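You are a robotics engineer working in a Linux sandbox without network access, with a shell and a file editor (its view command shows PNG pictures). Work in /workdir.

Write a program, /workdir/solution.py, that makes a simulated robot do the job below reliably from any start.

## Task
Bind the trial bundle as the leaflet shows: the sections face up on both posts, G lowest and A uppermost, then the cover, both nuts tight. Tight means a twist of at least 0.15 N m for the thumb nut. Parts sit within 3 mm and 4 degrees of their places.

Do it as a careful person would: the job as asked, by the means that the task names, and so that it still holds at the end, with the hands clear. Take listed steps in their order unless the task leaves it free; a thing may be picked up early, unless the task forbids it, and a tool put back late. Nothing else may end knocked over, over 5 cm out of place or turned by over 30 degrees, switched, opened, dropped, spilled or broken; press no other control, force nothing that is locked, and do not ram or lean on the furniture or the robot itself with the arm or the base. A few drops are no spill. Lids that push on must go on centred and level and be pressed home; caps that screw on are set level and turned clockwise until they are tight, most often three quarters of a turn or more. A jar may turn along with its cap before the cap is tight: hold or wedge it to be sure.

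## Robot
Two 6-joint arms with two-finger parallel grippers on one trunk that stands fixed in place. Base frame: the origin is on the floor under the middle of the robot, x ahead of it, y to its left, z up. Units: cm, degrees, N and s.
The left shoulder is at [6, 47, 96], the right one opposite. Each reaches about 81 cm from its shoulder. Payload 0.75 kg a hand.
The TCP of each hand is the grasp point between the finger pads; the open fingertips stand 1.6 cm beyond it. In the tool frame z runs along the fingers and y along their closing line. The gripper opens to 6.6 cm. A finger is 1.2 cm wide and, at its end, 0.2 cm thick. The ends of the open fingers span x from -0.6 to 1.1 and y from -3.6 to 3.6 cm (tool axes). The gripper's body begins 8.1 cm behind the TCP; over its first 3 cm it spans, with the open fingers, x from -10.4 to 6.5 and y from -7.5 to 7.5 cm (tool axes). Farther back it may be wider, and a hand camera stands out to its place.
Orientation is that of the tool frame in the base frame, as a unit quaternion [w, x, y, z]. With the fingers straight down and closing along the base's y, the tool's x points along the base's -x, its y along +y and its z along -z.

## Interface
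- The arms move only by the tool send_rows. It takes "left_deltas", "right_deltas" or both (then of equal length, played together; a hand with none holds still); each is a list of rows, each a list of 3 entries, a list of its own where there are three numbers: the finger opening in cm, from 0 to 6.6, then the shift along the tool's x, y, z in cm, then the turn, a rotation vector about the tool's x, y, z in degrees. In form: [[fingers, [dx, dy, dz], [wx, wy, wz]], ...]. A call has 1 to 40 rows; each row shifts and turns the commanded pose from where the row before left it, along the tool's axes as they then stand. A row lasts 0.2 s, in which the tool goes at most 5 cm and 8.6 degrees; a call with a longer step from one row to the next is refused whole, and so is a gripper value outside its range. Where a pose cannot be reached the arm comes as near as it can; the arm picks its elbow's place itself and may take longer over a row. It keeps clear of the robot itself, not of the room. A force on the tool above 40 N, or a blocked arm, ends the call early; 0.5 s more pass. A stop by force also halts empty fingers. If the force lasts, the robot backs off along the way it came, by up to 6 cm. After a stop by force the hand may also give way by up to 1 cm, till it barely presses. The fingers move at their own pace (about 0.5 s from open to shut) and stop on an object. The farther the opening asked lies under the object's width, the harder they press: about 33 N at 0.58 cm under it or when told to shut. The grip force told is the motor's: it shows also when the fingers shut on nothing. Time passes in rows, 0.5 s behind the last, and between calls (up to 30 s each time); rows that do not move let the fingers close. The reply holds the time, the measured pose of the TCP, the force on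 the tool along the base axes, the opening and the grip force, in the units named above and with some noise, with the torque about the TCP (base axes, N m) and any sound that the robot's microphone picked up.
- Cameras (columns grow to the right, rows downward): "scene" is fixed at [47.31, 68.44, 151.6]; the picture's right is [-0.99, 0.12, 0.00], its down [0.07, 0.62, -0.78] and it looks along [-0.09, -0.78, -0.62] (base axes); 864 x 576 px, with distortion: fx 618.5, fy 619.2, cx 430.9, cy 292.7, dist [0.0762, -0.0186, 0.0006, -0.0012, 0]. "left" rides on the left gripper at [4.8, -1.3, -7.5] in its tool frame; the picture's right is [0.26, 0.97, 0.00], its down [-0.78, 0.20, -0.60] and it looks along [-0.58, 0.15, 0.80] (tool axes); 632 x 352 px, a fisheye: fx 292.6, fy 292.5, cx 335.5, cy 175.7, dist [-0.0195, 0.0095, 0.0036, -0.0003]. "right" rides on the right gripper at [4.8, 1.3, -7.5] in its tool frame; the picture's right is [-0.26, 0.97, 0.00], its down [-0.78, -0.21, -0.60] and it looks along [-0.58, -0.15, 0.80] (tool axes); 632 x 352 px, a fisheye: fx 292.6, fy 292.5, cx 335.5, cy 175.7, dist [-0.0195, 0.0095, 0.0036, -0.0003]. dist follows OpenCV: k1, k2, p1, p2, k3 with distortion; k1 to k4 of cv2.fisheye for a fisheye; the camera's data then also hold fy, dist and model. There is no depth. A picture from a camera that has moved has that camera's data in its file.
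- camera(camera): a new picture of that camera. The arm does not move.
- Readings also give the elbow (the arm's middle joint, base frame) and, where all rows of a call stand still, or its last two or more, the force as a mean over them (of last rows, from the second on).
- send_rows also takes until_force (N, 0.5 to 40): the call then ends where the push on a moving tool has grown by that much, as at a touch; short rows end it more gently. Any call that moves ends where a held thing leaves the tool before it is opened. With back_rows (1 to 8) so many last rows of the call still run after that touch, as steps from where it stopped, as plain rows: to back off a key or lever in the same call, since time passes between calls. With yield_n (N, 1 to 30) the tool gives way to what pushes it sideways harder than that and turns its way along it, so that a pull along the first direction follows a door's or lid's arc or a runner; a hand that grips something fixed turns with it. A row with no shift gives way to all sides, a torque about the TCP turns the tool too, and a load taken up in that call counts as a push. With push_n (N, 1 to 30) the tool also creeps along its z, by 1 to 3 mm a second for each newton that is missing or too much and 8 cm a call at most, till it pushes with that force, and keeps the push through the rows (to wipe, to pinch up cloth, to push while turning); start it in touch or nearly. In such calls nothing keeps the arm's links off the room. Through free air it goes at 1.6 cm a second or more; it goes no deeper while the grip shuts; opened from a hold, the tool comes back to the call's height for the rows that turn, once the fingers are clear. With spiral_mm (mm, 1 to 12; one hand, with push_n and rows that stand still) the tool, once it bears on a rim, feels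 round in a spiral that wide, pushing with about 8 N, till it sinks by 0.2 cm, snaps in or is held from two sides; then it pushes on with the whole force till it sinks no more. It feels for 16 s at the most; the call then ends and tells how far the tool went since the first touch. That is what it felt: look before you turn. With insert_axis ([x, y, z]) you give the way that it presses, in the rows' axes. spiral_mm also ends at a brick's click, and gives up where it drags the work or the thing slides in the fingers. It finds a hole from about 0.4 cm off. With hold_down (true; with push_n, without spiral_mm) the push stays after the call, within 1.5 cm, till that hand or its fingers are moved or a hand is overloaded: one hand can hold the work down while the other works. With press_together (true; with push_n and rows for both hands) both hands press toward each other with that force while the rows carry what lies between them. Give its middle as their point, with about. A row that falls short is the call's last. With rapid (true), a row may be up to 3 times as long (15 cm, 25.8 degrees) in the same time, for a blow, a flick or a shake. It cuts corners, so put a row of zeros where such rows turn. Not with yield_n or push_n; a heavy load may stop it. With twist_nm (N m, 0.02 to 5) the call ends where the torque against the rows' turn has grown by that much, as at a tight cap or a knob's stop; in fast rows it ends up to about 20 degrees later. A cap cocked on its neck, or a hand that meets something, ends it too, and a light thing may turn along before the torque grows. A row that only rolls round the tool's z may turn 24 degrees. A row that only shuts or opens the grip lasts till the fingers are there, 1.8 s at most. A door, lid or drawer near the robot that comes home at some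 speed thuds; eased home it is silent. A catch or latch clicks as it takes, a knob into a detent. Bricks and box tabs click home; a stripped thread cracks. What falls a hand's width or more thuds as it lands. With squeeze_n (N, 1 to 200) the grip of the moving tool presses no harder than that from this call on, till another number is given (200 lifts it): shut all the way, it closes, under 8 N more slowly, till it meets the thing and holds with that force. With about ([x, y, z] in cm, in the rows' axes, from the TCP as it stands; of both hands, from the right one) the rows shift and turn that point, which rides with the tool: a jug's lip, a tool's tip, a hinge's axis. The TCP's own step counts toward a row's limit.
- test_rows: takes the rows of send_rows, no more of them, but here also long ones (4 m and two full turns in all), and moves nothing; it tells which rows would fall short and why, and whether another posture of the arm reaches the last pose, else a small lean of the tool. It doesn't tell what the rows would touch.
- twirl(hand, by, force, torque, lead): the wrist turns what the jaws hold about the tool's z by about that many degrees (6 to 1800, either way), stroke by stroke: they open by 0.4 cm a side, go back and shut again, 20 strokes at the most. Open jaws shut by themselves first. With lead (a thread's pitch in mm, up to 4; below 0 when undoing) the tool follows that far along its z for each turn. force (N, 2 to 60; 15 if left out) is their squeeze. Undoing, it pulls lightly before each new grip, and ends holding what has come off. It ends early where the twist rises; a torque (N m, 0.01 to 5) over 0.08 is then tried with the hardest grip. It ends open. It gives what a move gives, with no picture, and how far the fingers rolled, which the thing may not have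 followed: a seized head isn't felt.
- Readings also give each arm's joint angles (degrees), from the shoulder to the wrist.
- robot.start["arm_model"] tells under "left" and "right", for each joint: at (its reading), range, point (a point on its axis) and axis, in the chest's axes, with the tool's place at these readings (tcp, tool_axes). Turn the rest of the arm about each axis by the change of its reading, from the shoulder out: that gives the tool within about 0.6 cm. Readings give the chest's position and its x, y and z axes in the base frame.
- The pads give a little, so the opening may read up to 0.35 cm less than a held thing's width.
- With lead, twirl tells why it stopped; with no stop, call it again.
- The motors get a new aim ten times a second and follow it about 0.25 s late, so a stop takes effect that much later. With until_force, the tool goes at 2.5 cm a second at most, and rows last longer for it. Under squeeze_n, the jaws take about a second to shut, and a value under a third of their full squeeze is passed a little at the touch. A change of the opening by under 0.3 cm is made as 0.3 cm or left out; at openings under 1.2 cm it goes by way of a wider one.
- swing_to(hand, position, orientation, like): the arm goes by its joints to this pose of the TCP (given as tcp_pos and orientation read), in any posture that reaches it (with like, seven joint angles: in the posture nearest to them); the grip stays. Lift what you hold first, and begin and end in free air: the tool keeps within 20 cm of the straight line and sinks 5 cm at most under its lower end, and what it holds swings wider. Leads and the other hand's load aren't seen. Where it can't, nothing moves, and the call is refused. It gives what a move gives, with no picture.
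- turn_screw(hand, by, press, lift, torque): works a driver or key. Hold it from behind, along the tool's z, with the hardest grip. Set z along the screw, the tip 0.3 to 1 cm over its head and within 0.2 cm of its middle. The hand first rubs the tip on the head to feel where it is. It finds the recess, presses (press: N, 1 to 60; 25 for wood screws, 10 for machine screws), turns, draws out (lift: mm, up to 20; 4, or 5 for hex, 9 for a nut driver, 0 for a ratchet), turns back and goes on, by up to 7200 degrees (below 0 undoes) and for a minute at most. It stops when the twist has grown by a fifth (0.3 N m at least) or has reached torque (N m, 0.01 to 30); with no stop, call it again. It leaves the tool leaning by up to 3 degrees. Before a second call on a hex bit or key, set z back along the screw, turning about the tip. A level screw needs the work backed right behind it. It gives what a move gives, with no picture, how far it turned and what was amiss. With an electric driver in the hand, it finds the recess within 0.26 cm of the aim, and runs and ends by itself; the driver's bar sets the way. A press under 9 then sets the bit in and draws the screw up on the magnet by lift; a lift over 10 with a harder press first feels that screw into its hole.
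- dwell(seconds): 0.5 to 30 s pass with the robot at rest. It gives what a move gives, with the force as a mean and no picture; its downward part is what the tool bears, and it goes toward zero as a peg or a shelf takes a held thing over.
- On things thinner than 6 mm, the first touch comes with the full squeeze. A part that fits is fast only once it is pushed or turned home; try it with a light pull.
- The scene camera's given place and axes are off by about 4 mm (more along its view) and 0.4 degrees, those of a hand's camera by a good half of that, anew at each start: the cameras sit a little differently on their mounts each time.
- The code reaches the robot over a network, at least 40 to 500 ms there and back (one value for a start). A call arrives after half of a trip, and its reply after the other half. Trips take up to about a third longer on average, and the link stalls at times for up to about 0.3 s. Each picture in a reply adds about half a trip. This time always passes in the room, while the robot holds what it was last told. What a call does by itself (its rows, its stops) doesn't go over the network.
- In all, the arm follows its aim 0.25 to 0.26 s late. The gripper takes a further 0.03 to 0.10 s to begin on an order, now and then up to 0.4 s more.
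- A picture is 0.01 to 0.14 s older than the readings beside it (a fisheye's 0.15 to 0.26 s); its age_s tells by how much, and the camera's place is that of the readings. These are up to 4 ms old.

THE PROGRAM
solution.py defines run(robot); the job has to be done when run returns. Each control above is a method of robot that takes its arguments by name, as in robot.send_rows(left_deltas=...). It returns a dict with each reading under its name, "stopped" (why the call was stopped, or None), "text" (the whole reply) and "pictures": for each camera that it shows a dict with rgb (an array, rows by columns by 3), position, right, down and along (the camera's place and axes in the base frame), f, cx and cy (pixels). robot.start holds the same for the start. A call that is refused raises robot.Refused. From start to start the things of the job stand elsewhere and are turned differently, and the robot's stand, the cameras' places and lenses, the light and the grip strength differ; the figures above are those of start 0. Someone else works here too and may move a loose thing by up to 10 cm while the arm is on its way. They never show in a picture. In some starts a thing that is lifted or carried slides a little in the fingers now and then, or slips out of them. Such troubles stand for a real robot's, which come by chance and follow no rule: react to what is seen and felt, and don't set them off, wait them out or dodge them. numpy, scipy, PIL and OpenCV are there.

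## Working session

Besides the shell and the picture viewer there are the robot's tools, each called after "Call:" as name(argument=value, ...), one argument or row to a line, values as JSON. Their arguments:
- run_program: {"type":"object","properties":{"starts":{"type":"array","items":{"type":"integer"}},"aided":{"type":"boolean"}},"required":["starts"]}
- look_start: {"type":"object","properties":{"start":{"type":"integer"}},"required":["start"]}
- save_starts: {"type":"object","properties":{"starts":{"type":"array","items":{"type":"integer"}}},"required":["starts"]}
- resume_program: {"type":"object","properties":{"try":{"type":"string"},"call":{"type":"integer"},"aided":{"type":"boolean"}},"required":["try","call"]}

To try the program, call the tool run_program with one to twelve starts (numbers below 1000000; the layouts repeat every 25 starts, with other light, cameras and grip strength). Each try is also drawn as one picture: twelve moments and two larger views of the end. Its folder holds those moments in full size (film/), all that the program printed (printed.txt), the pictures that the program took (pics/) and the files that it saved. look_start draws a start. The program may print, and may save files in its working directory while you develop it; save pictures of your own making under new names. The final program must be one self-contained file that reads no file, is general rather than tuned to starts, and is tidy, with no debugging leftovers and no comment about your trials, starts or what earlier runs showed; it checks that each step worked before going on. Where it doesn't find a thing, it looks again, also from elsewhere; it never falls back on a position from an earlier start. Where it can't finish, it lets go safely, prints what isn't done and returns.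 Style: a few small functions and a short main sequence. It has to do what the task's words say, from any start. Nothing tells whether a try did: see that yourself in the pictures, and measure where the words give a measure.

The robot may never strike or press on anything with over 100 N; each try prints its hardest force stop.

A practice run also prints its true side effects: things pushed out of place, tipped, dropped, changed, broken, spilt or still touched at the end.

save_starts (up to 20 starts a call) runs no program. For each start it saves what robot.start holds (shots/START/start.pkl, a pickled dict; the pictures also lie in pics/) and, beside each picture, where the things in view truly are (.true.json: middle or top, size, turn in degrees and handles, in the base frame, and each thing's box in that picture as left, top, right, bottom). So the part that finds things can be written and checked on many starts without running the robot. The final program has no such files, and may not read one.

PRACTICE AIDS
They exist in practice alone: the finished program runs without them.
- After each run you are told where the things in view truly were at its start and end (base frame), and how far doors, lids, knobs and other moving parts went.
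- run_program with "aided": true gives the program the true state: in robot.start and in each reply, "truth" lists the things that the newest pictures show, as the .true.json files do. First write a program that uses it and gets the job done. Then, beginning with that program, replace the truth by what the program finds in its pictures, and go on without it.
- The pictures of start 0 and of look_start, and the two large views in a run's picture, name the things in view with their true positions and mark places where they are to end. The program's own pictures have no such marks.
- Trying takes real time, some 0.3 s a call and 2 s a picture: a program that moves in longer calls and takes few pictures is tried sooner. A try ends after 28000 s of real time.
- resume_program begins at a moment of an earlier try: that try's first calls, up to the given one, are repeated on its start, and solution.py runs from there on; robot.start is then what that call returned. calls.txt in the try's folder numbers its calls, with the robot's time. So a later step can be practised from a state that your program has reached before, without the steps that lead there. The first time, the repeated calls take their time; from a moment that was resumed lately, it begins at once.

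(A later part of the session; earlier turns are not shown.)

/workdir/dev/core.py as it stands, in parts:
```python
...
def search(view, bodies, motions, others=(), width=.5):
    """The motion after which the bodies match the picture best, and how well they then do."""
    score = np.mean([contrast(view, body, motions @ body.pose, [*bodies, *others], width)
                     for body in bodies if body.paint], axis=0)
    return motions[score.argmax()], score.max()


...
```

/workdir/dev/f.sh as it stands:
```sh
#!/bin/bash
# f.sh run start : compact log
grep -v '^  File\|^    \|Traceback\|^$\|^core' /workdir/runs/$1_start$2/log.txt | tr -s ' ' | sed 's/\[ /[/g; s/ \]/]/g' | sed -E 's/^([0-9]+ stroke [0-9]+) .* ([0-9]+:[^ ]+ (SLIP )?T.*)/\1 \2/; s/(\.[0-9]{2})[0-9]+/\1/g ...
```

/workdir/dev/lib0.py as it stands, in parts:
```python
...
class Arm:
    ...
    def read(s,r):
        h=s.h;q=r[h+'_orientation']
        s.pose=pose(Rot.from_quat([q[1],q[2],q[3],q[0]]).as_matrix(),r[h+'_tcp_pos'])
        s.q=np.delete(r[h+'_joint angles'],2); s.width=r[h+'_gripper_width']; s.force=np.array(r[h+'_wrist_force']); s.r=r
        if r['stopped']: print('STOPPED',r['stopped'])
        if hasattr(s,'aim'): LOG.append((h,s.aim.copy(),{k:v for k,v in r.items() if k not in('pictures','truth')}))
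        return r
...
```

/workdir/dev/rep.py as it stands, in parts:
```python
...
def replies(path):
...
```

Call:
run_program(
  starts=[550,553,555,556,557,559,562,564,565,567,568,572],
  aided=true,
)

```text
start 550: the program ran to its end; ended at 2172 s after 1087 calls; force stops 0; side effects: none; picture: runs/052_start550/film.png
truly, at the start (base frame, cm): costs section middle [42.5, 14.3, 83.5], turned -165.0 degrees; exhibits section middle [57.6, -33.9, 83.5], turned -24.0 degrees; letters section middle [39.7, 24.9, 83.5], turned -165.0 degrees; reports section middle [53.1, -43.9, 83.5], turned -24.0 degrees; statements section middle [43.9, 8.9, 83.5], turned -165.0 degrees; orders section middle [55.4, -38.9, 83.5], turned -24.0 degrees; pleadings section middle [41.1, 19.6, 83.5], turned -165.0 degrees; front cover middle [50.9, -49.0, 83.1], turned -24.0 degrees; thumb nut middle [58.0, -25.0, 74.6], turned -169.0 degrees; thumb nut middle [38.1, -22.7, 74.6], turned 101.0 degrees; back board middle [53.5, -10.0, 82.7], turned -90.0 degrees; paper sorter middle [41.8, 16.9, 76.5], turned -75.0 degrees
truly, at the end (base frame, cm): costs section middle [52.8, -10.2, 80.5], turned -90.0 degrees; exhibits section middle [52.8, -10.2, 80.9], turned -90.0 degrees; letters section middle [52.8, -10.1, 81.5], turned -90.0 degrees; reports section middle [52.8, -10.2, 82.2], turned -90.0 degrees; statements section middle [52.9, -10.1, 82.8], turned -90.0 degrees; orders section middle [52.9, -10.0, 83.4], turned -90.0 degrees; pleadings section middle [52.9, -10.1, 83.8], turned -90.0 degrees; front cover middle [53.6, -10.0, 84.2], turned -90.0 degrees; thumb nut middle [59.7, -14.1, 84.9], turned 39.0 degrees; thumb nut middle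 [59.7, -6.1, 84.9], turned 72.0 degrees
  STOP 123 send_rows stopped in row 5 (right hand): the held thing left the tool; the comma
DONE

start 553: the program ran to its end; ended at 1790 s after 941 calls; force stops 0; side effects: none; picture: runs/052_start553/film.png
truly, at the start (base frame, cm): costs section middle [48.0, 15.0, 83.5], turned 158.0 degrees; exhibits section middle [38.7, -34.0, 83.5], turned 30.0 degrees; letters section middle [52.1, 25.2, 83.5], turned 158.0 degrees; reports section middle [44.2, -43.5, 83.5], turned 30.0 degrees; statements section middle [46.0, 9.9, 83.5], turned 158.0 degrees; orders section middle [41.4, -38.8, 83.5], turned 30.0 degrees; pleadings section middle [50.1, 20.1, 83.5], turned 158.0 degrees; front cover middle [47.0, -48.3, 83.1], turned 30.0 degrees; thumb nut middle [31.6, -20.9, 74.6], turned 79.0 degrees; thumb nut middle [45.0, -0.3, 74.6], turned 115.0 degrees; back board middle [48.5, -15.0, 82.7], turned -90.0 degrees; paper sorter middle [49.0, 17.5, 76.5], turned -112.0 degrees; paper sorter middle [42.8, -41.2, 76.5], turned -60.0 degrees
truly, at the end (base frame, cm): costs section middle [47.8, -14.9, 80.5], turned -90.0 degrees; exhibits section middle [47.8, -15.0, 81.0], turned -90.0 degrees; letters section middle [47.9, -14.9, 81.5], turned -90.0 degrees; reports section middle [47.8, -14.9, 82.2], turned -90.0 degrees; statements section middle [47.8, -14.9, 82.8], turned -90.0 degrees; orders section middle [47.9, -14.8, 83.4], turned -90.0 degrees; pleadings section middle [47.8, -14.9, 83.8], turned -90.0 degrees; front cover middle [48.6, -14.9, 84.2], turned -90.0 degrees; thumb nut middle [54.8, -18.9, 84.9], turned -38.0 degrees; thumb nut middle [54.8, -10.9, 84.9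], turned -16.0 degrees
DONE

start 555: the program ran to its end; ended at 1902 s after 1038 calls; force stops 0; side effects: none; picture: runs/052_start555/film.png
truly, at the start (base frame, cm): costs section middle [43.3, 4.8, 83.5], turned -157.0 degrees; exhibits section middle [35.0, -49.9, 83.5], turned 34.0 degrees; letters section middle [39.0, 14.9, 83.5], turned -157.0 degrees; reports section middle [41.1, -59.1, 83.5], turned 34.0 degrees; statements section middle [45.4, -0.3, 83.5], turned -157.0 degrees; orders section middle [38.0, -54.5, 83.5], turned 34.0 degrees; pleadings section middle [41.2, 9.8, 83.5], turned -157.0 degrees; front cover middle [44.1, -63.7, 83.1], turned 34.0 degrees; thumb nut middle [32.2, -13.3, 74.6], turned 69.0 degrees; thumb nut middle [37.5, -38.7, 74.6], turned 156.0 degrees; paper sorter middle [42.2, 7.3, 76.5], turned -67.0 degrees; back board middle [48.5, -25.0, 82.7], turned -90.0 degrees
truly, at the end (base frame, cm): costs section middle [47.8, -25.1, 80.5], turned -90.0 degrees; exhibits section middle [47.8, -25.0, 81.0], turned -91.0 degrees; letters section middle [47.8, -25.0, 81.5], turned -91.0 degrees; reports section middle [47.8, -25.0, 82.2], turned -91.0 degrees; statements section middle [47.8, -25.1, 82.8], turned -90.0 degrees; orders section middle [47.9, -25.0, 83.4], turned -90.0 degrees; pleadings section middle [47.8, -25.1, 83.8], turned -90.0 degrees; front cover middle [48.5, -25.0, 84.2], turned -91.0 degrees; thumb nut middle [54.7, -29.1, 84.9], turned -125.0 degrees; thumb nut middle [54.7, -21.1, 84.9], turned -95.0 degrees
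DONE

start 556: the program ran to its end; ended at 1676 s after 902 calls; force stops 0; side effects: none; picture: runs/052_start556/film.png
truly, at the start (base frame, cm): costs section middle [40.3, 3.9, 83.5], turned -149.0 degrees; exhibits section middle [51.3, -43.1, 83.5], turned -2.0 degrees; letters section middle [34.6, 13.3, 83.5], turned -149.0 degrees; reports section middle [51.1, -54.1, 83.5], turned -2.0 degrees; statements section middle [43.2, -0.8, 83.5], turned -149.0 degrees; orders section middle [51.2, -48.6, 83.5], turned -2.0 degrees; pleadings section middle [37.5, 8.6, 83.5], turned -149.0 degrees; front cover middle [50.9, -59.6, 83.1], turned -2.0 degrees; thumb nut middle [38.1, -23.7, 74.6], turned 37.0 degrees; thumb nut middle [37.6, -36.0, 74.6], turned 97.0 degrees; back board middle [48.5, -25.0, 82.7], turned -90.0 degrees; paper sorter middle [38.9, 6.2, 76.5], turned -59.0 degrees
truly, at the end (base frame, cm): costs section middle [47.9, -25.0, 80.5], turned -90.0 degrees; exhibits section middle [47.9, -25.0, 80.9], turned -90.0 degrees; letters section middle [47.9, -25.0, 81.5], turned -90.0 degrees; reports section middle [47.8, -24.9, 82.2], turned -90.0 degrees; statements section middle [47.9, -25.0, 82.8], turned -89.0 degrees; orders section middle [47.9, -25.0, 83.4], turned -90.0 degrees; pleadings section middle [47.9, -25.0, 83.8], turned -90.0 degrees; front cover middle [48.7, -25.0, 84.2], turned -90.0 degrees; thumb nut middle [54.8, -28.9, 84.9], turned 31.0 degrees; thumb nut middle [54.8, -20.9, 84.9], turned 16.0 degrees
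DONE

start 557: the program ran to its end; ended at 1530 s after 819 calls; force stops 0; side effects: none; picture: runs/052_start557/film.png
truly, at the start (base frame, cm): costs section middle [47.7, 2.5, 83.5], turned 167.0 degrees; exhibits section middle [41.5, -47.7, 83.5], turned -15.0 degrees; letters section middle [50.2, 13.2, 83.5], turned 167.0 degrees; reports section middle [38.7, -58.3, 83.5], turned -15.0 degrees; statements section middle [46.5, -2.9, 83.5], turned 167.0 degrees; orders section middle [40.1, -53.0, 83.5], turned -15.0 degrees; pleadings section middle [48.9, 7.8, 83.5], turned 167.0 degrees; front cover middle [37.3, -63.7, 83.1], turned -15.0 degrees; thumb nut middle [34.0, -39.5, 74.6], turned 163.0 degrees; thumb nut middle [40.5, -40.2, 74.6], turned 117.0 degrees; back board middle [43.5, -25.0, 82.7], turned -90.0 degrees
truly, at the end (base frame, cm): costs section middle [42.7, -25.2, 80.5], turned -90.0 degrees; exhibits section middle [42.7, -25.1, 81.0], turned -90.0 degrees; letters section middle [42.7, -25.1, 81.5], turned -90.0 degrees; reports section middle [42.7, -25.0, 82.2], turned -90.0 degrees; statements section middle [42.7, -25.1, 82.8], turned -90.0 degrees; orders section middle [42.7, -25.1, 83.4], turned -90.0 degrees; pleadings section middle [42.7, -25.2, 83.8], turned -90.0 degrees; front cover middle [43.4, -25.2, 84.2], turned -90.0 degrees; thumb nut middle [49.6, -21.1, 84.9], turned -10.0 degrees; thumb nut middle [49.6, -29.1, 84.9], turned -47.0 degrees
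DONE

start 559: the program ran to its end; ended at 1797 s after 1015 calls; force stops 0; side effects: none; picture: runs/052_start559/film.png
truly, at the start (base frame, cm): costs section middle [47.9, 8.9, 83.5], turned -179.0 degrees; exhibits section middle [40.8, -41.9, 83.5], turned -7.0 degrees; letters section middle [47.8, 19.9, 83.5], turned -179.0 degrees; reports section middle [39.5, -52.8, 83.5], turned -7.0 degrees; statements section middle [48.0, 3.4, 83.5], turned -179.0 degrees; orders section middle [40.2, -47.3, 83.5], turned -7.0 degrees; pleadings section middle [47.8, 14.4, 83.5], turned -179.0 degrees; front cover middle [38.9, -58.3, 83.1], turned -7.0 degrees; thumb nut middle [57.7, -2.6, 74.6], turned 10.0 degrees; thumb nut middle [34.7, -23.2, 74.6], turned 83.0 degrees; paper sorter middle [47.9, 11.7, 76.5], turned -89.0 degrees; back board middle [53.5, -20.0, 82.7], turned -90.0 degrees
truly, at the end (base frame, cm): costs section middle [52.9, -19.9, 80.5], turned -90.0 degrees; exhibits section middle [52.8, -19.9, 80.9], turned -90.0 degrees; letters section middle [52.9, -19.9, 81.5], turned -90.0 degrees; reports section middle [52.8, -19.9, 82.2], turned -90.0 degrees; statements section middle [52.9, -19.9, 82.8], turned -90.0 degrees; orders section middle [52.9, -19.9, 83.4], turned -90.0 degrees; pleadings section middle [52.9, -19.9, 83.8], turned -90.0 degrees; front cover middle [53.6, -19.7, 84.2], turned -90.0 degrees; thumb nut middle [59.8, -15.9, 84.9], turned 44.0 degrees; thumb nut middle [59.8, -23.9, 84.9], turned 76.0 degrees
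DONE

start 562: the program ran to its end; ended at 1596 s after 851 calls; force stops 0; side effects: none; picture: runs/052_start562/film.png
truly, at the start (base frame, cm): costs section middle [43.0, 12.0, 83.5], turned -180.0 degrees; exhibits section middle [35.1, -39.5, 83.5], turned 25.0 degrees; letters section middle [43.0, 23.0, 83.5], turned -180.0 degrees; reports section middle [39.7, -49.5, 83.5], turned 25.0 degrees; statements section middle [43.1, 6.5, 83.5], turned -180.0 degrees; orders section middle [37.4, -44.5, 83.5], turned 25.0 degrees; pleadings section middle [43.0, 17.5, 83.5], turned -180.0 degrees; front cover middle [42.0, -54.5, 83.1], turned 25.0 degrees; thumb nut middle [26.7, -26.8, 74.6], turned 46.0 degrees; thumb nut middle [18.3, -4.2, 74.6], turned -104.0 degrees; back board middle [38.5, -15.0, 82.7], turned -90.0 degrees; paper sorter middle [43.0, 14.8, 76.5], turned -90.0 degrees; leaflet middle [69.0, -15.8, 87.3], turned -85.0 degrees
truly, at the end (base frame, cm): costs section middle [37.8, -14.9, 80.5], turned -91.0 degrees; exhibits section middle [37.8, -15.1, 81.0], turned -90.0 degrees; letters section middle [37.8, -15.1, 81.5], turned -90.0 degrees; reports section middle [37.8, -15.0, 82.2], turned -90.0 degrees; statements section middle [37.8, -15.0, 82.8], turned -90.0 degrees; orders section middle [37.8, -14.9, 83.4], turned -90.0 degrees; pleadings section middle [37.8, -14.9, 83.8], turned -90.0 degrees; front cover middle [38.5, -14.9, 84.2], turned -91.0 degrees; thumb nut middle [44.7, -11.0, 84.9], turned 171.0 degrees; thumb nut middle [44.7, -19.0, 84.9], turned 33.0 degrees
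DONE

start 564: the program ran to its end; ended at 1895 s after 873 calls; force stops 0; side effects: none; picture: runs/052_start564/film.png
truly, at the start (base frame, cm): costs section middle [43.0, 7.1, 83.5], turned 147.0 degrees; exhibits section middle [41.6, -40.7, 83.5], turned -20.0 degrees; letters section middle [49.0, 16.3, 83.5], turned 147.0 degrees; reports section middle [37.9, -51.1, 83.5], turned -20.0 degrees; statements section middle [39.9, 2.5, 83.5], turned 147.0 degrees; orders section middle [39.7, -45.9, 83.5], turned -20.0 degrees; pleadings section middle [46.0, 11.7, 83.5], turned 147.0 degrees; front cover middle [36.1, -56.3, 83.1], turned -20.0 degrees; thumb nut middle [34.3, -15.5, 74.6], turned -54.0 degrees; thumb nut middle [28.9, -22.8, 74.6], turned 153.0 degrees; back board middle [43.5, -20.0, 82.7], turned -90.0 degrees; paper sorter middle [44.5, 9.4, 76.5], turned -123.0 degrees; paper sorter middle [38.8, -48.5, 76.5], turned -110.0 degrees
truly, at the end (base frame, cm): costs section middle [42.8, -20.0, 80.5], turned -90.0 degrees; exhibits section middle [42.8, -20.0, 80.9], turned -90.0 degrees; letters section middle [42.8, -19.9, 81.5], turned -91.0 degrees; reports section middle [42.8, -20.0, 82.2], turned -90.0 degrees; statements section middle [42.9, -20.0, 82.8], turned -90.0 degrees; orders section middle [42.8, -19.9, 83.4], turned -90.0 degrees; pleadings section middle [42.8, -19.9, 83.8], turned -90.0 degrees; front cover middle [43.5, -19.8, 84.2], turned -91.0 degrees; thumb nut middle [49.7, -24.0, 84.9], turned -176.0 degrees; thumb nut middle [49.7, -16.0, 84.9], turned -57.0 degrees
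DONE

start 565: the program ran to its end; ended at 1653 s after 842 calls; force stops 0; side effects: none; picture: runs/052_start565/film.png
truly, at the start (base frame, cm): costs section middle [47.6, 12.5, 83.5], turned -152.0 degrees; exhibits section middle [44.9, -35.5, 83.5], turned -5.0 degrees; letters section middle [42.4, 22.2, 83.5], turned -152.0 degrees; reports section middle [44.0, -46.4, 83.5], turned -5.0 degrees; statements section middle [50.2, 7.6, 83.5], turned -152.0 degrees; orders section middle [44.4, -40.9, 83.5], turned -5.0 degrees; pleadings section middle [45.0, 17.3, 83.5], turned -152.0 degrees; front cover middle [43.5, -51.9, 83.1], turned -5.0 degrees; thumb nut middle [29.0, -18.4, 74.6], turned -76.0 degrees; thumb nut middle [33.4, -2.5, 74.6], turned -19.0 degrees; back board middle [43.5, -15.0, 82.7], turned -90.0 degrees; paper sorter middle [46.3, 14.9, 76.5], turned -62.0 degrees; leaflet middle [72.6, -14.3, 87.3], turned -94.0 degrees
truly, at the end (base frame, cm): costs section middle [42.9, -14.8, 80.5], turned -90.0 degrees; exhibits section middle [42.9, -14.9, 81.0], turned -90.0 degrees; letters section middle [42.9, -14.9, 81.5], turned -90.0 degrees; reports section middle [42.9, -14.9, 82.2], turned -90.0 degrees; statements section middle [42.9, -14.9, 82.8], turned -90.0 degrees; orders section middle [42.9, -15.0, 83.4], turned -90.0 degrees; pleadings section middle [42.9, -14.9, 83.8], turned -90.0 degrees; front cover middle [43.6, -14.8, 84.2], turned -90.0 degrees; thumb nut middle [49.8, -18.9, 84.9], turned -104.0 degrees; thumb nut middle [49.8, -10.9, 84.9], turned -70.0 degrees
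DONE

start 567: the program ran to its end; ended at 1633 s after 835 calls; force stops 0; side effects: none; picture: runs/052_start567/film.png
truly, at the start (base frame, cm): costs section middle [39.0, 6.1, 83.5], turned 158.0 degrees; exhibits section middle [49.0, -42.0, 83.5], turned -30.0 degrees; letters section middle [43.3, 16.2, 83.5], turned 158.0 degrees; reports section middle [43.5, -51.5, 83.5], turned -30.0 degrees; statements section middle [36.9, 1.0, 83.5], turned 158.0 degrees; orders section middle [46.2, -46.8, 83.5], turned -30.0 degrees; pleadings section middle [41.1, 11.2, 83.5], turned 158.0 degrees; front cover middle [40.8, -56.3, 83.1], turned -30.0 degrees; thumb nut middle [28.3, -17.5, 74.6], turned 178.0 degrees; thumb nut middle [31.8, -23.1, 74.6], turned -36.0 degrees; back board middle [43.5, -20.0, 82.7], turned -90.0 degrees; paper sorter middle [40.1, 8.6, 76.5], turned -112.0 degrees
truly, at the end (base frame, cm): costs section middle [42.7, -20.1, 80.5], turned -90.0 degrees; exhibits section middle [42.7, -20.0, 81.0], turned -90.0 degrees; letters section middle [42.7, -20.0, 81.5], turned -90.0 degrees; reports section middle [42.7, -20.1, 82.2], turned -90.0 degrees; statements section middle [42.7, -20.1, 82.8], turned -90.0 degrees; orders section middle [42.7, -20.0, 83.4], turned -90.0 degrees; pleadings section middle [42.7, -20.0, 83.8], turned -90.0 degrees; front cover middle [43.5, -20.1, 84.2], turned -90.0 degrees; thumb nut middle [49.6, -24.0, 84.9], turned -114.0 degrees; thumb nut middle [49.6, -16.0, 84.9], turned -139.0 degrees
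DONE

start 568: the program ran to its end; ended at 1913 s after 911 calls; force stops 0; side effects: none; picture: runs/052_start568/film.png
truly, at the start (base frame, cm): costs section middle [36.7, 11.2, 83.5], turned 179.0 degrees; exhibits section middle [47.3, -35.1, 83.5], turned -32.0 degrees; letters section middle [36.9, 22.2, 83.5], turned 179.0 degrees; reports section middle [41.5, -44.4, 83.5], turned -32.0 degrees; statements section middle [36.7, 5.7, 83.5], turned 179.0 degrees; orders section middle [44.4, -39.8, 83.5], turned -32.0 degrees; pleadings section middle [36.8, 16.7, 83.5], turned 179.0 degrees; front cover middle [38.6, -49.1, 83.1], turned -32.0 degrees; thumb nut middle [45.1, 0.7, 74.6], turned 108.0 degrees; thumb nut middle [31.3, -3.2, 74.6], turned 147.0 degrees; paper sorter middle [36.8, 14.0, 76.5], turned -91.0 degrees; back board middle [48.5, -15.0, 82.7], turned -90.0 degrees
truly, at the end (base frame, cm): costs section middle [47.7, -15.0, 80.5], turned -90.0 degrees; exhibits section middle [47.8, -14.9, 80.9], turned -90.0 degrees; letters section middle [47.7, -14.9, 81.5], turned -90.0 degrees; reports section middle [47.9, -14.9, 82.2], turned -90.0 degrees; statements section middle [47.7, -14.8, 82.8], turned -90.0 degrees; orders section middle [47.7, -14.9, 83.4], turned -90.0 degrees; pleadings section middle [47.8, -14.9, 83.8], turned -90.0 degrees; front cover middle [48.5, -14.9, 84.2], turned -90.0 degrees; thumb nut middle [54.7, -11.0, 84.9], turned 126.0 degrees; thumb nut middle [54.7, -19.0, 84.9], turned 62.0 degrees
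DONE

start 572: the program ran to its end; ended at 1642 s after 854 calls; force stops 0; side effects: none; picture: runs/052_start572/film.png
truly, at the start (base frame, cm): costs section middle [49.6, 8.7, 83.5], turned 171.0 degrees; exhibits section middle [43.1, -42.6, 83.5], turned 37.0 degrees; letters section middle [51.3, 19.5, 83.5], turned 171.0 degrees; reports section middle [49.8, -51.4, 83.5], turned 37.0 degrees; statements section middle [48.7, 3.2, 83.5], turned 171.0 degrees; orders section middle [46.5, -47.0, 83.5], turned 37.0 degrees; pleadings section middle [50.4, 14.1, 83.5], turned 171.0 degrees; front cover middle [53.1, -55.8, 83.1], turned 37.0 degrees; thumb nut middle [42.1, -4.4, 74.6], turned 55.0 degrees; thumb nut middle [31.4, -11.5, 74.6], turned 6.0 degrees; paper sorter middle [50.0, 11.4, 76.5], turned -99.0 degrees; paper sorter middle [48.1, -49.2, 76.5], turned -53.0 degrees
truly, at the end (base frame, cm): costs section middle [42.9, -19.9, 80.5], turned -90.0 degrees; exhibits section middle [42.9, -19.9, 80.9], turned -90.0 degrees; letters section middle [42.9, -19.9, 81.5], turned -90.0 degrees; reports section middle [42.9, -19.9, 82.2], turned -90.0 degrees; statements section middle [42.9, -19.9, 82.8], turned -90.0 degrees; orders section middle [42.9, -19.9, 83.4], turned -90.0 degrees; pleadings section middle [42.9, -19.9, 83.8], turned -90.0 degrees; front cover middle [43.6, -19.8, 84.2], turned -90.0 degrees; thumb nut middle [49.8, -15.9, 84.9], turned 107.0 degrees; thumb nut middle [49.8, -23.9, 84.9], turned -49.0 degrees
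DONE
```

```bash
cd /workdir; cat dev/tq2.py; python3 dev/tq2.py 052 | cut -c1-170 | tail -30; for d in runs/052_start*; do echo -n "${d:14} "; for k in hover standing holes lies RUB stance grip seat rest slide; do echo -n "$k=$(grep -c " $k " $d/log.txt) "; done; tail -3 $d/log.txt | grep -o 'cpu.*'; done
```

```text
"""true total turn per nut"""
import sys,re,glob,numpy as np
for d in sorted(sum((glob.glob(f'/workdir/runs/{r}_start*') for r in sys.argv[1:]),[])):
    groups=[];y0=None
    for l in open(d+'/log.txt'):
        m=re.search(r'T(\[.*?\])(\[.*?\]) y(\S+)',l)
        if ' seat ' in l and m: y0=float(m[3]); z0=m[2]
        if ' strokes ' in l: groups.append([l.split()[2],y0])
        if ' stroke ' in l and groups: groups[-1].append(l)
    for tilt,y,*L in groups:
        if len(L)<3 or y is None: continue
        tot=0;last=0;hist=[]
        for l in L:
            t=int(l.split()[2]); ms=re.findall(r'T(\[.*?\])(\[.*?\]) y(\S+)',l)
            ms=[m for m in ms if abs(float(m[1][1:5])-84.6)<.5]
            if not ms or 'SLIP' in l and len(ms)>1: hist.append('?'); continue
            if len(ms)>1: ms=[min(ms,key=lambda m:abs(((y-float(m[2]))-(t-last-12)+180)%360-180))]
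            dy=((y-float(ms[0][2]))-(t-last-12)+180)%360-180+(t-last-12)
            tot+=dy; y=float(ms[0][2]); last=t; v=[float(x) for x in re.findall(r'\d+:(\S+?)/',l)]
            hist.append(f"{tot:.0f}:{max(v):.2f}{'S'*('SLIP' in l)}")
        print(d[14:],'tilt',tilt,*hist[-5:])
052_start550 tilt -40 2212:0.32 2248:0.25S 2250:0.15S 2261:0.24S 2263:0.19S
052_start550 tilt -44 2160:0.06 2234:0.17 2288:0.24 2290:0.27S 2291:0.21S
052_start553 tilt 0 1761:0.03 2056:0.07 2345:0.07 2497:0.27S 2521:0.28S
052_start553 tilt -32 1994:0.07 2129:0.11 2261:0.26 2273:0.33S 2273:0.22S
052_start555 tilt 0 1453:0.11 1744:0.12 2038:0.11 2220:0.30S 2234:0.29S
052_start555 tilt 0 2003:0.13 2295:0.09 2587:0.11 2699:0.37 2712:0.34
052_start556 tilt 0 1706:0.14 2002:0.09 2291:0.13 2518:0.34 2528:0.35
052_start556 tilt 0 1447:0.02 1742:0.01 2031:0.08 2287:0.34 2287:0.30
052_start557 tilt 0 1477:0.04 1772:0.02 2062:0.10 2228:0.33 2243:0.31
052_start557 tilt 0 1466:0.09 1758:0.08 2052:0.08 2239:0.32 2268:0.31
052_start559 tilt -16 1908:0.03 2044:0.05 2177:0.22 2256:0.30S 2256:0.24S
052_start559 tilt -32 2057:-0.01 2175:0.12 2262:0.25 2294:0.26S 2303:0.30S
052_start562 tilt 0 1428:0.03 1723:0.05 2015:0.09 2193:0.30 2225:0.32
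052_start562 tilt 0 1447:0.02 1739:0.01 2034:0.10 2264:0.33 2265:0.37
052_start564 tilt 0 1463:0.02 1752:0.05 2048:0.06 2246:0.32 2254:0.31
052_start564 tilt 0 1769:0.05 2060:0.09 2354:0.23 2390:0.30 2404:0.34
052_start565 tilt 0 1461:-0.00 1750:0.03 2056:0.07 2214:0.31 2228:0.31
052_start565 tilt 0 1475:0.04 1780:0.10 2061:0.10 2270:0.34 2282:0.31
052_start567 tilt 0 1467:0.04 1756:0.04 2051:0.09 2236:0.35 2237:0.23S
052_start567 tilt 0 1766:0.03 2056:0.09 2291:0.29 2291:0.25S 2297:0.29S
052_start568 tilt 0 1402:0.05 1670:0.04 1966:0.08 2240:0.32 2241:0.35
052_start568 tilt -28 1971:0.01 2094:-0.02 2216:0.15 2295:0.38 2312:0.39
052_start572 tilt 0 1463:0.03 1752:0.04 2048:0.08 2233:0.31 2260:0.37
052_start572 tilt 0 1946:0.21 2240:0.16 2530:0.26 2561:0.34 2576:0.36
550 hover=8 standing=1 holes=25 lies=8 RUB=2 stance=5 grip=3 seat=2 rest=1 slide=0 cpu 67
553 hover=8 standing=0 holes=27 lies=8 RUB=2 stance=6 grip=3 seat=2 rest=1 slide=0 cpu 77
555 hover=8 standing=0 holes=55 lies=8 RUB=2 stance=4 grip=2 seat=2 rest=0 slide=0 cpu 71
556 hover=8 standing=0 holes=41 lies=8 RUB=0 stance=5 grip=2 seat=2 rest=0 slide=0 cpu 71
557 hover=8 standing=0 holes=28 lies=8 RUB=0 stance=5 grip=2 seat=2 rest=0 slide=0 cpu 68
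559 hover=8 standing=0 holes=28 lies=8 RUB=1 stance=5 grip=3 seat=2 rest=1 slide=2 cpu 73
562 hover=8 standing=0 holes=27 lies=8 RUB=1 stance=5 grip=2 seat=2 rest=0 slide=0 cpu 70
564 hover=8 standing=0 holes=34 lies=8 RUB=1 stance=5 grip=2 seat=2 rest=0 slide=0 cpu 71
565 hover=8 standing=0 holes=28 lies=8 RUB=1 stance=5 grip=2 seat=2 rest=0 slide=0 cpu 72
567 hover=8 standing=0 holes=25 lies=8 RUB=3 stance=6 grip=3 seat=3 rest=1 slide=0 cpu 71
568 hover=8 standing=0 holes=30 lies=8 RUB=2 stance=6 grip=3 seat=2 rest=1 slide=0 cpu 76
572 hover=8 standing=0 holes=24 lies=8 RUB=0 stance=4 grip=2 seat=2 rest=0 slide=0 cpu 64
```

```bash
cd /workdir; for s in 555 556 572 553 567; do echo "== $s"; dev/f.sh 052 $s 125 | grep -A4 -B3 ' seat ' | grep -v 'strokes\|^--' | cut -c1-125; done
```

```text
== 555
 RUB 707 it sank and bears again, or is held fro [0.01, 0.06, -0.58]
c
709 nut 5 [31 34] [54.31 -29.12 84.54] [0.01 0.01 1.] T[54.8, -29.0][84.8, 86.1] y-53 t0
709 seat [0.09 0.05 -0.95] T[54.8, -29.0][84.8, 86.1] y-53 t0
716 nut 0 [49 51] [54.28 -29.07 84.74] [-0. 0. 1.] T[54.8, -29.0][84.8, 86.1] y-53 t0
722 stroke 295 295:0.07/-0.0/2.04 T[54.7, -29.1][84.7, 86.0] y4 t0
731 stroke 590 295:0.07/-0.1/2.18 T[54.7, -29.1][84.7, 86.0] y70 t0
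847 post 1 [54 59 18 19 0 0] [0.02 0.07 0.04]
 RUB 856 it sank and bears again, or is held fro [-0.08, -0.02, -0.54]
858 nut 0 [31 31] [54.25 -20.89 84.73] [0.02 0.01 1.] T[54.8, -21.0][84.8, 86.1] y97 t0
858 seat [0.07 0.04 -0.76] T[54.8, -21.0][84.8, 86.1] y97 t0
865 nut 0 [47 51] [54.18 -20.97 84.69] [-0. 0. 1.] T[54.8, -21.0][84.8, 86.1] y97 t0
871 stroke 295 295:0.02/0.0/2.18 T[54.8, -20.9][85.1, 86.4] y163 t0
880 stroke 590 295:0.07/-0.0/2.02 T[54.6, -21.0][84.8, 86.1] y-128 t0
== 556
586 nut 0 [30 39] [55.73 -28.96 86.34] [0.02 0.01 1.] T[55.7, -28.5][86.3, 87.7] y53 t2
586 post 9 [90 98 26 37 0 0] [-0.11 -0.49 0.18]
597 nut 5 [25 32] [54.53 -29.63 84.85] [0.02 0. 1.] T[54.6, -29.1][84.8, 86.1] y38 t0
597 seat [-0.16 0. -0.78] T[54.6, -29.1][84.8, 86.1] y38 t0
604 nut 0 [49 52] [54.73 -29.26 84.73] [-0. -0. 1.] T[54.6, -29.1][84.8, 86.1] y38 t0
616 stroke 295 295:0.00/-0.0/2.02 T[54.8, -29.0][85.0, 86.3] y130 t1
625 stroke 590 295:0.17/-0.3/2.16 T[54.6, -29.1][84.7, 86.1] y-162 t0
775 nut 0 [38 38] [55.47 -20.78 86.23] [0.02 0.01 1.] T[55.4, -20.4][86.3, 87.6] y140 t0
775 post 1 [52 59 16 19 0 0] [0.21 -0.17 -0.07]
786 nut 0 [33 38] [54.85 -21.39 84.66] [-0.01 -0.01 1.] T[54.7, -21.0][84.8, 86.1] y143 t0
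786 seat [-0.1 -0.08 -0.72] T[54.7, -21.0][84.8, 86.1] y143 t0
793 nut 6 [48 52] [54.85 -21.16 84.66] [-0. -0. 1.] T[54.7, -21.0][84.8, 86.1] y144 t0
799 stroke 295 295:0.07/0.1/2.02 T[54.7, -21.0][84.8, 86.1] y-134 t0
808 stroke 590 295:0.19/0.0/2.16 T[54.7, -21.0][84.7, 86.0] y-68 t0
== 572
522 nut 0 [27 35] [50.15 -23.24 86.41] [0.02 0.01 1.] T[50.7, -23.5][86.3, 87.7] y44 t1
522 post 7 [58 79 16 19 0 0] [-0.12 -0.23 0.22]
533 nut 0 [34 35] [49.14 -23.87 84.78] [0.02 -0. 1.] T[49.6, -24.1][84.8, 86.1] y48 t0
533 seat [0.04 -0.02 -0.9] T[49.6, -24.1][84.8, 86.1] y48 t0
540 nut 0 [50 51] [49.18 -23.57 84.72] [-0. 0. 1.] T[49.6, -24.1][84.8, 86.1] y48 t0
546 stroke 295 295:0.12/-0.0/2.16 T[49.6, -24.0][84.8, 86.1] y113 t0
555 stroke 590 295:0.08/-0.0/2.05 T[49.6, -24.0][84.7, 86.0] y-175 t0
670 nut 10 [41 45] [50.2 -15.08 86.12] [0.01 0.01 1.] T[50.6, -15.4][86.3, 87.6] y163 t0
670 post 1 [59 62 18 18 0 0] [0.06 -0.11 -0.04]
679 nut 0 [38 44] [49.53 -15.6 84.4] [-0.01 -0.01 1.] T[49.8, -15.9][84.8, 86.1] y163 t0
679 seat [0.29 0.12 -1.] T[49.8, -15.9][84.8, 86.1] y163 t0
686 nut 0 [53 54] [49.35 -15.41 84.63] [-0. 0. 1.] T[49.8, -15.9][84.8, 86.1] y163 t0
692 stroke 295 295:-0.01/-0.0/2.12 T[49.9, -15.9][85.2, 86.5] y-128 t0
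701 stroke 590 295:0.03/-0.1/2.16 T[49.8, -15.9][84.8, 86.1] y-60 t0
== 553
 RUB 535 it sank and bears again, or is held fro [0.19, 0.09, -0.71]
c
537 nut 5 [27 40] [54.87 -18.4 84.49] [-0.03 -0.01 1.] T[54.7, -19.1][84.8, 86.1] y-38 t0
537 seat [0.23 0.05 -1.04] T[54.7, -19.1][84.8, 86.1] y-38 t0
544 nut 0 [50 52] [54.75 -18.45 84.73] [-0. 0. 1.] T[54.7, -19.1][84.8, 86.1] y-38 t0
550 stroke 295 295:-0.00/0.1/2.18 T[54.7, -19.1][85.0, 86.3] y28 t0
559 stroke 590 295:0.06/0.0/2.04 T[54.7, -19.0][84.7, 86.0] y93 t0
 RUB 770 it sank and bears again, or is held fro [0.45, 0.29, -0.65]
c
772 nut 5 [27 41] [55.04 -10.17 84.45] [-0.03 -0.01 1.] T[54.8, -10.9][84.8, 86.1] y97 t0
772 seat [0.42 0.22 -1.03] T[54.8, -10.9][84.8, 86.1] y97 t0
779 nut 0 [48 53] [54.69 -10.37 84.8] [0. 0. 1.] T[54.8, -10.9][84.8, 86.1] y97 t0
784 stroke 130 130:-0.00/0.0/2.2 T[54.7, -11.0][84.8, 86.1] y-32 t0
791 stroke 260 130:0.14/0.0/2.18 T[54.6, -11.0][84.7, 86.0] y-160 t0
== 567
519 post 1 [55 75 17 18 0 0] [-0.13 -0.37 0.19]
 RUB 530 it sank and bears again, or is held fro [-0.57, -0.69, -1.0]
532 nut 8 [18 36] [49.34 -24.74 84.94] [-0.37 -0.21 0.91] T[49.2, -24.9][84.2, 87.2] y-120 t43
532 seat [-0.27 -0.67 -1.15] T[49.2, -24.9][84.2, 87.2] y-120 t43
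538 nut 8 [21 37] [50.7 -23.16 86.99] [-0.37 -0.22 0.9] T[50.6, -23.3][86.3, 89.2] y-120 t43
538 rest [0. 0. 1.] [-0.06 0.11 -0.99] 3.38 [33.39 25.38 94.43 8.42 59.83 -91.38]
542 nut 8 [18 36] [41.33 -19.57 87.58] [0.21 -0.35 0.91] T[41.5, -20.0][86.8, 89.8] y-30 t40
548 pinch right [26.02 -0. 0.01] 4.21 0.02 [36.92 25.49 93.11 0.02 61.4 10.88]
 RUB 570 it sank and bears again, or is held fro [0.04, 0.0, -0.5]
che
572 nut 5 [28 34] [49.62 -24.06 84.63] [-0. -0.01 1.] T[49.6, -24.1][84.8, 86.1] y-37 t0
572 seat [0.11 0.03 -0.98] T[49.6, -24.1][84.8, 86.1] y-37 t0
579 nut 0 [52 54] [49.49 -23.93 84.84] [-0. 0. 1.] T[49.6, -24.1][84.8, 86.1] y-37 t0
585 stroke 295 295:0.13/-0.0/2.18 T[49.7, -24.0][84.7, 86.0] y30 t0
594 stroke 590 295:0.09/0.1/2.05 T[49.7, -23.9][84.7, 86.0] y97 t0
 RUB 706 it sank and bears again, or is held fro [0.18, 0.09, -0.66]
c
708 nut 5 [25 34] [49.81 -15.84 84.57] [-0.04 -0.02 1.] T[49.7, -16.0][84.8, 86.1] y-2 t0
708 seat [0.23 0.12 -0.97] T[49.7, -16.0][84.8, 86.1] y-2 t0
715 nut 0 [53 54] [49.56 -15.81 84.75] [-0. 0. 1.] T[49.7, -16.0][84.8, 86.1] y-2 t0
721 stroke 295 295:0.16/-0.1/2.05 T[49.7, -16.0][84.7, 86.0] y58 t0
730 stroke 590 295:0.02/-0.1/2.21 T[49.7, -16.0][84.7, 86.0] y124 t0
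```

```bash
cd /workdir; dev/f.sh 052 555 125 | sed -n '/survey at/,/== r at/p' | head -90
```

```text
== survey at call 45 cpu 12
51 hover section G right [48 49 62 62 38 41 0 0] [-0.17 -0.01 0.13 -0.15 -0.07 -0.15]
57 closed [0.1 -0.06 0.06]
71 held section G [170 249] [-0.34 0.97 -0.37 0.68 1.79 3.75] 6
78 held section G [185 251] [-0.13 0.11 0.14 -0.23 -0.33 0.05] 6
78 holes [-0.1 0.11 0.77 -0.12 0.11 0.75] true [-0. -0.2 0.56] yaw 0 tilt 2
83 holes [-0.02 0.03 0.46 -0.04 0.03 0.5] true [0.1 -0.3 0.36] yaw 0 tilt 2
86 held section G [198 251] [-0.01 0.06 0.09 0.21 -0.5 0.5] 6
86 holes [-0.08 0.18 -1.26 -0.19 0.18 -1.24] true [0.02 -0.1 -1.48] yaw 0 tilt 9
89 held section G [185 251] [-0.02 0. 0.06 0.05 -0.24 -0.09] 6
89 holes [-0.1 0.21 -1.67 -0.21 0.21 -1.68] true [0.02 -0.1 -1.88] yaw 0 tilt 9
95 lies [248 271] [-0.05 -0.01 0.12 -0.09 0.48 1.13] true [-0. -0.08 -5.1] yaw 1 tilt 0
== G at call 95 cpu 15
103 hover section F right [46 55 57 57 107 115 143 143] [0.15 -0.06 -0.02 0.26 -0.15 -0.19]
109 closed [-0.01 0. 0.02]
123 held section F [215 254] [-0.61 0.62 -0.22 1.01 0.58 -0.22] 1
132 holes [0.01 0.07 0.58 0.02 0.07 0.58] true [0.19 -0.2 0.54] yaw 0 tilt 3
135 held section F [212 252] [-0.05 -0.08 0.61 0.18 -3.16 -0.31] 1
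135 holes [0.06 -0.2 0.01 0.1 -0.2 0.09] true [0.38 -0.5 -0.08] yaw 0 tilt 4
144 held section F [196 254] [0.09 -0.03 -0.5 0.43 2.59 0.01] 6
144 holes [0.02 -0.05 -0. -0.01 -0.05 0.09] true [0.17 -0.28 -0.] yaw 1 tilt 5
147 held section F [197 251] [-0.03 -0.02 0.69 0.13 -3.5 -0.02] 6
147 holes [0.18 -0.01 -0.1 0.19 -0.01 0.] true [0.39 -0.3 0.04] yaw 0 tilt 3
152 held section F [201 253] [0.08 -0.06 -0.54 0.24 2.64 -0.02] 6
152 holes [0.03 0. -0.01 0.06 0. 0.05] true [0.17 -0.2 -0.] yaw 0 tilt 5
155 holes [-0.07 0.11 -1.06 -0.1 0.11 -1.06] true [-0.07 0.02 -1.16] yaw 1 tilt 8
158 holes [-0.04 0.12 -1.88 -0.1 0.12 -2.04] true [0.01 0.02 -1.98] yaw 1 tilt 9
164 lies [216 262] [0. -0.02 -0.04 0.9 0.78 0.33] true [-0.1 -0.1 -4.7] yaw 0 tilt 0
== F at call 164 cpu 19
171 hover section E left [131 131 0 0 0 0] [0.13 0.11 -0.14 0.3 -0.29 0.31]
177 closed [-0.02 0.05 0.04]
194 closed [0.11 -0.02 0.05]
210 held section E [253 263] [-0.09 0.72 -0.1 -0.07 0.62 -0.83] 1
215 holes [-0.05 0.01 0.42 -0.04 0.01 0.45] true [-0.01 -0.1 0.44] yaw 0 tilt 3
218 holes [-0.03 0.11 -1.09 -0.1 0.11 -1.05] true [0.05 -0.08 -1.14] yaw 1 tilt 7
221 holes [0.05 0.15 -1.11 0.07 0.15 -1.06] true [0.07 -0.1 -1.2] yaw 0 tilt 5
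227 lies [257 280] [0.02 -0. 0.06 0.34 0.37 0.24] true [-0.1 -0.1 -4.1] yaw 0 tilt 0
== E at call 227 cpu 25
234 hover section D right [31 46 87 89 0 0] [-0.11 0.04 0.15 -0.1 -0.47 -0.05]
240 closed [-0.17 0.09 -0.09]
254 held section D [238 246] [-0.54 0.28 -0.58 0.49 1.44 -0.37] 1
265 holes [0.03 -0.02 0.41 -0.04 -0.02 0.35] true [0.09 -0.08 0.44] yaw 1 tilt 3
268 held section D [255 259] [-0.06 0.04 0.6 -0.22 -3.03 0.17] 1
268 holes [0.07 -0.01 -0.12 0.08 -0.01 -0.05] true [0.18 -0.1 -0.08] yaw 0 tilt 4
279 held section D [255 261] [0.04 -0.05 -0.56 0.29 2.71 -0.03] 1
279 holes [0.01 0.05 0.01 -0. 0.05 0.02] true [0.07 0. 0.1] yaw 0 tilt 5
282 holes [-0.04 -0.01 -1.2 -0.07 -0.01 -1.16] true [0.05 -0.1 -1.04] yaw 0 tilt 7
285 holes [-0.05 0.02 -1.8 -0.05 0.02 -1.77] true [0.05 -0.1 -1.74] yaw 0 tilt 7
291 lies [262 272] [-0. -0.03 0.07 0.65 0.15 0.16] true [-0.1 -0.1 -3.5] yaw 0 tilt 0
== D at call 291 cpu 28
298 hover section C right [58 58 47 48] [-0.06 -0.16 0.06 -0.03 0.36 -0.16]
306 closed [-0.02 -0.01 -0.18]
319 held section C [210 231] [-0.06 -0.32 -0.49 0.6 1.51 -3.6] 1
328 held section C [234 239] [0.58 -0.14 -0.01 0.11 0.17 -0.64] 1
328 holes [0.51 -0.19 0.51 0.59 -0.19 0.5] true [0.69 -0.2 0.49] yaw 0 tilt 3
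333 holes [-0.02 -0.03 0.52 -0. -0.03 0.54] true [0.1 -0.1 0.61] yaw 0 tilt 2
336 holes [-0.14 -0.02 -1.14 -0.19 -0.02 -1.14] true [-0.05 0.02 -1.09] yaw 1 tilt 7
339 holes [-0.12 0.06 -1.42 -0.17 0.06 -1.38] true [-0.04 0.02 -1.37] yaw 1 tilt 6
345 lies [250 268] [-0.01 -0.04 0.05 0.19 -0.02 0.45] true [-0. 0.02 -2.95] yaw 1 tilt 0
== C at call 345 cpu 31
352 hover section B right [40 52 94 98] [0.02 -0.03 0.02 -0.05 0.01 -0.03]
358 closed [0.01 -0.04 -0.09]
372 held section B [191 221] [-0.54 0.51 -0.38 0.32 1.29 -0.31] 1
379 holes [0.06 -0.04 0.63 0.01 -0.04 0.66] true [0.19 -0.18 0.66] yaw 1 tilt 2
382 held section B [204 230] [-0.05 0.05 0.69 -0.02 -3.37 0.08] 1
382 holes [-0. 0.12 -0.05 -0.03 0.12 -0.04] true [0.17 -0.08 -0.1] yaw 1 tilt 5
389 held section B [207 239] [0.7 -0.15 -0.59 0.09 2.78 -0.44] 1
389 holes [0.64 -0.2 -0.08 0.7 -0.2 -0.03] true [0.87 -0.4 -0.] yaw 0 tilt 5
398 holes [-0.03 -0.1 0.33 -0.01 -0.1 0.31] true [0.09 -0.3 0.44] yaw 0 tilt 3
401 held section B [214 238] [-0.04 0.02 0.62 0.11 -2.95 -0.09] 1
401 holes [0.14 -0.16 -0.06 0.17 -0.17 -0.03] true [0.27 -0.4 -0.] yaw 0 tilt 5
406 held section B [209 248] [0.06 0. -0.61 -0.06 2.82 0.17] 1
406 holes [0.03 -0.06 -0.06 -0. -0.06 -0.05] true [0.07 -0.3 -0.] yaw 0 tilt 5
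409 holes [-0.13 0.07 -1.16 -0.11 0.07 -1.17] true [-0.07 -0.1 -1.06] yaw 0 tilt 8
412 held section B [201 254] [0. 0. 0.02 0.13 -0.08 0.06] 4
412 holes [-0.07 0.22 -1.72 -0.1 0.22 -1.74] true [0.03 0.12 -1.56] yaw 1 tilt 8
418 lies [254 280] [0.07 0.01 -0.02 0.41 0.39 0.35] true [-0. 0.02 -2.2] yaw 1 tilt 0
== B at call 418 cpu 34
424 hover section A left [176 179] [0.15 0.09 -0.07 0.01 -0.38 0.23]
432 closed [-0. -0.19 0.14]
453 closed [0.07 -0.05 0.04]
469 held section A [163 204] [-0.69 0.69 0.02 -0.54 0.61 -1.12] 2
478 holes [-0. 0.06 0.32 -0.09 0.06 0.43] true [0.19 -0.08 0.41] yaw 1 tilt 2
481 held section A [174 208] [-0.09 0.04 0.62 -0.44 -3.2 0.15] 1
481 holes [0.09 -0.08 0.06 0.09 -0.08 0.04] true [0.47 -0.3 -0.05] yaw 0 tilt 5
490 held section A [176 213] [0.56 -0.25 -0.52 0.23 2.57 -0.57] 1
490 holes [0.44 -0.25 -0.05 0.53 -0.25 -0.03] true [0.67 -0.32 -0.05] yaw -1 tilt 5
501 holes [-0.07 -0.04 0.25 -0.05 -0.04 0.29] true [0.09 -0.1 0.39] yaw 0 tilt 3
504 held section A [163 220] [-0.02 0.08 0.3 -0.08 -1.44 0.24] 6
504 holes [-0.15 -0.03 -0.69 -0.14 -0.03 -0.72] true [0.06 -0.1 -0.67] yaw 0 tilt 6
```

```bash
cd /workdir; cat dev/drops.py; python3 dev/drops.py 2>&1 | cut -c1-170 | tail -50
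```

```text
import sys,re,glob
for d in sorted(sum((glob.glob(f'/workdir/runs/{r}_start*') for r in sys.argv[1:]),[])):
    try: B=re.split(r'\n(?=#\d+ )',open(d+'/replies.txt').read())
    except: continue
    log=open(d+'/log.txt').read()
    for i,b in enumerate(B):
        if 'left the tool' in b:
            h=re.search(r'\((\w+) hand\)',b)[1]; w=re.search(h+r'_gripper_width: (\S+)',b)[1]; n=int(b[1:].split()[0])
            if float(w)>.1: continue
            j=max(k for k in range(i) if '<grip<' in B[k][:20]); t=lambda b:float(re.search(r'clock: (\S+)',b)[1]); p=lambda b:re.search(h+r'_tcp_pos: (.*)',b)[1]
            st=re.search(rf'STOP {n} .*',log); nuts=re.findall(r"'thumb nut', (\[.*?\], \d+)",st[0]) if st else ''
            print(d[14:],n,h,B[j].split()[1][10:],b.split()[1][12:],'dt %.1f'%(t(b)-t(B[j])),p(B[j]),p(b),nuts if 'nut' in B[j][:40] else '')
```

```bash
cd /workdir; python3 dev/drops.py 028 029 038 040 041 048 049 050 052 2>&1 | cut -c1-190 | tail -50
```

```text
028_start0 107 right clasp glide dt 4.5 [57.63, -33.9, 88.88] [52.31, -31.48, 106.39] 
028_start17 441 right pick_nut travel dt 3.9 [28.1, -16.92, 76.26] [30.84, -18.99, 88.29] ['[26.9, -0.3, 74.6], 0', '[31.8, -23.1, 74.6], 0']
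028_start17 773 right pick_nut travel dt 6.8 [50.05, -15.95, 86.25] [49.67, -15.58, 91.57] ['[50.8, -14.0, 86.4], 4', '[51.1, -22.0, 86.1], 4']
028_start20 262 left clasp glide dt 2.2 [30.65, 6.59, 89.14] [30.34, 6.7, 94.59] 
028_start23 417 right clasp glide dt 2.1 [49.91, -55.24, 89.42] [49.85, -55.19, 94.74] 
029_start0 647 right pick_nut travel dt 4.4 [51.56, -9.21, 86.75] [59.1, -5.63, 90.89] ['[56.8, -7.0, 85.0], 0', '[59.6, -14.1, 84.9], 0']
029_start20 317 right clasp glide dt 2.4 [44.63, -44.19, 89.11] [44.94, -44.03, 94.91] 
029_start23 428 right clasp glide dt 2.3 [49.9, -55.41, 89.59] [49.9, -55.63, 94.9] 
038_start10 95 right clasp glide dt 2.1 [47.7, -44.95, 88.74] [47.94, -45.26, 94.61] 
038_start12 104 right clasp glide dt 2.4 [35.31, -39.68, 88.92] [35.38, -39.69, 94.64] 
038_start2 608 right screw_down stroke dt 3.0 [59.94, -24.78, 87.11] [59.87, -25.89, 86.75] 
038_start6 439 right pick_nut travel dt 5.8 [37.83, -24.36, 75.92] [47.65, -24.61, 94.45] ['[44.2, -24.2, 85.0], 0', '[37.6, -36.0, 74.6], 0']
040_start20 618 right pick_nut glide dt 2.0 [37.84, -31.51, 76.36] [38.14, -32.13, 81.45] ['[44.6, -18.9, 84.9], 0', '[38.1, -35.5, 74.6], 180']
040_start30 89 right clasp glide dt 2.5 [34.99, -50.09, 89.08] [34.99, -50.22, 95.03] 
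041_start56 120 right clasp glide dt 2.1 [51.36, -43.28, 88.67] [51.48, -43.33, 94.32] 
041_start56 523 right clasp glide dt 2.2 [50.63, -59.52, 89.39] [50.89, -59.79, 95.25] 
048_start300 967 right screw_down stroke dt 7.2 [59.15, -5.42, 85.73] [59.59, -4.95, 88.02] 
048_start304 168 left clasp travel dt 6.2 [32.5, 9.29, 89.31] [28.87, 0.11, 107.26] 
048_start308 812 right screw_down stroke dt 5.7 [54.82, -11.78, 86.4] [53.26, -11.06, 86.45] 
048_start320 485 right pick_nut travel dt 3.9 [23.25, -10.51, 76.19] [26.03, -6.64, 89.61] ['[19.4, 6.4, 74.6], 180', '[37.7, -31.5, 74.6], 0']
048_start320 522 right pick_nut travel dt 2.8 [36.67, -14.59, 86.17] [36.98, -14.49, 91.44] ['[37.0, -14.6, 85.0], 180', '[37.7, -31.5, 74.6], 0']
049_start500 937 right screw_down stroke dt 5.9 [58.93, -5.9, 85.64] [59.07, -5.07, 87.68] 
049_start501 577 right pick_nut glide dt 1.9 [37.07, -31.33, 76.04] [35.0, -31.14, 80.42] ['[54.8, -28.9, 84.9], 0', '[36.6, -30.9, 74.6], 0']
049_start502 45 left clasp travel dt 7.9 [37.82, 3.82, 89.8] [25.31, -2.95, 104.65] 
050_start529 697 right pick_nut glide dt 2.0 [29.27, -24.94, 76.11] [28.76, -24.66, 81.25] ['[49.7, -24.1, 84.9], 0', '[28.8, -17.9, 74.6], 180']
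050_start529 868 right screw_down stroke dt 4.1 [49.89, -15.96, 86.25] [50.71, -16.85, 86.35] 
050_start540 291 left clasp glide dt 2.2 [44.88, 4.3, 88.95] [44.87, 4.2, 94.42] 
052_start550 123 right clasp glide dt 2.5 [57.62, -33.75, 88.96] [57.67, -33.92, 94.34] 
```

```bash
cd /workdir; cat > dev/up1.py <<'E'
import sys,re,glob,numpy as np
for d in sorted(sum((glob.glob(f'/workdir/runs/{r}_start*') for r in sys.argv[1:]),[])):
    B={int(b[1:].split()[0]):b for b in re.split(r'\n(?=#\d+ )',open(d+'/replies.txt').read())}
    Q={int(l.split()[0]):l for l in open(d+'/quiet.txt') if ' settle ' in l}
    z=lambda n:eval(re.search(r'right_tcp_pos: (.*)',B[n])[1])[2]; f=lambda n:eval(re.search(r'right_wrist_force: (.*)',B[n])[1])[2]
    k=9
    for l in open(d+'/log.txt'):
        if ' strokes ' in l: k=0; print('\n'+d[-3:],l.split()[2],end=' ')
        if ' stroke ' in l and k<3:
            k+=1; n=int(l.split()[0]); m=re.findall(r'T\[.*?\]\[(.*?),',l); s=float(Q[n-2].replace(']',' ').split()[-1])
            print(f'| miss {s:+.2f} grip {z(n-1)-z(n-2):+.2f} rise {z(n)-z(n-1):+.2f} F{f(n):+.0f} {max(m) if m else ""}',end=' ')
E
python3 dev/up1.py 052
```

```text
550 -40 | miss -0.26 grip -0.01 rise +2.09 F+1 84.8 | miss -0.19 grip -0.06 rise +2.07 F-0 84.7 | miss -0.23 grip -0.02 rise +2.07 F-1 84.7 
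550 -44 | miss -0.27 grip -0.02 rise +1.77 F+1 84.8 | miss -0.26 grip -0.03 rise +1.78 F-0 84.8 | miss -0.15 grip -0.14 rise +1.74 F-1 84.7 
553 0 Traceback (most recent call last):
  File "/workdir/dev/up1.py", line 10, in <module>
    k+=1; n=int(l.split()[0]); m=re.findall(r'T\[.*?\]\[(.*?),',l); s=float(Q[n-2].replace(']',' ').split()[-1])
                                                                            ~^^^^^
KeyError: 548
```

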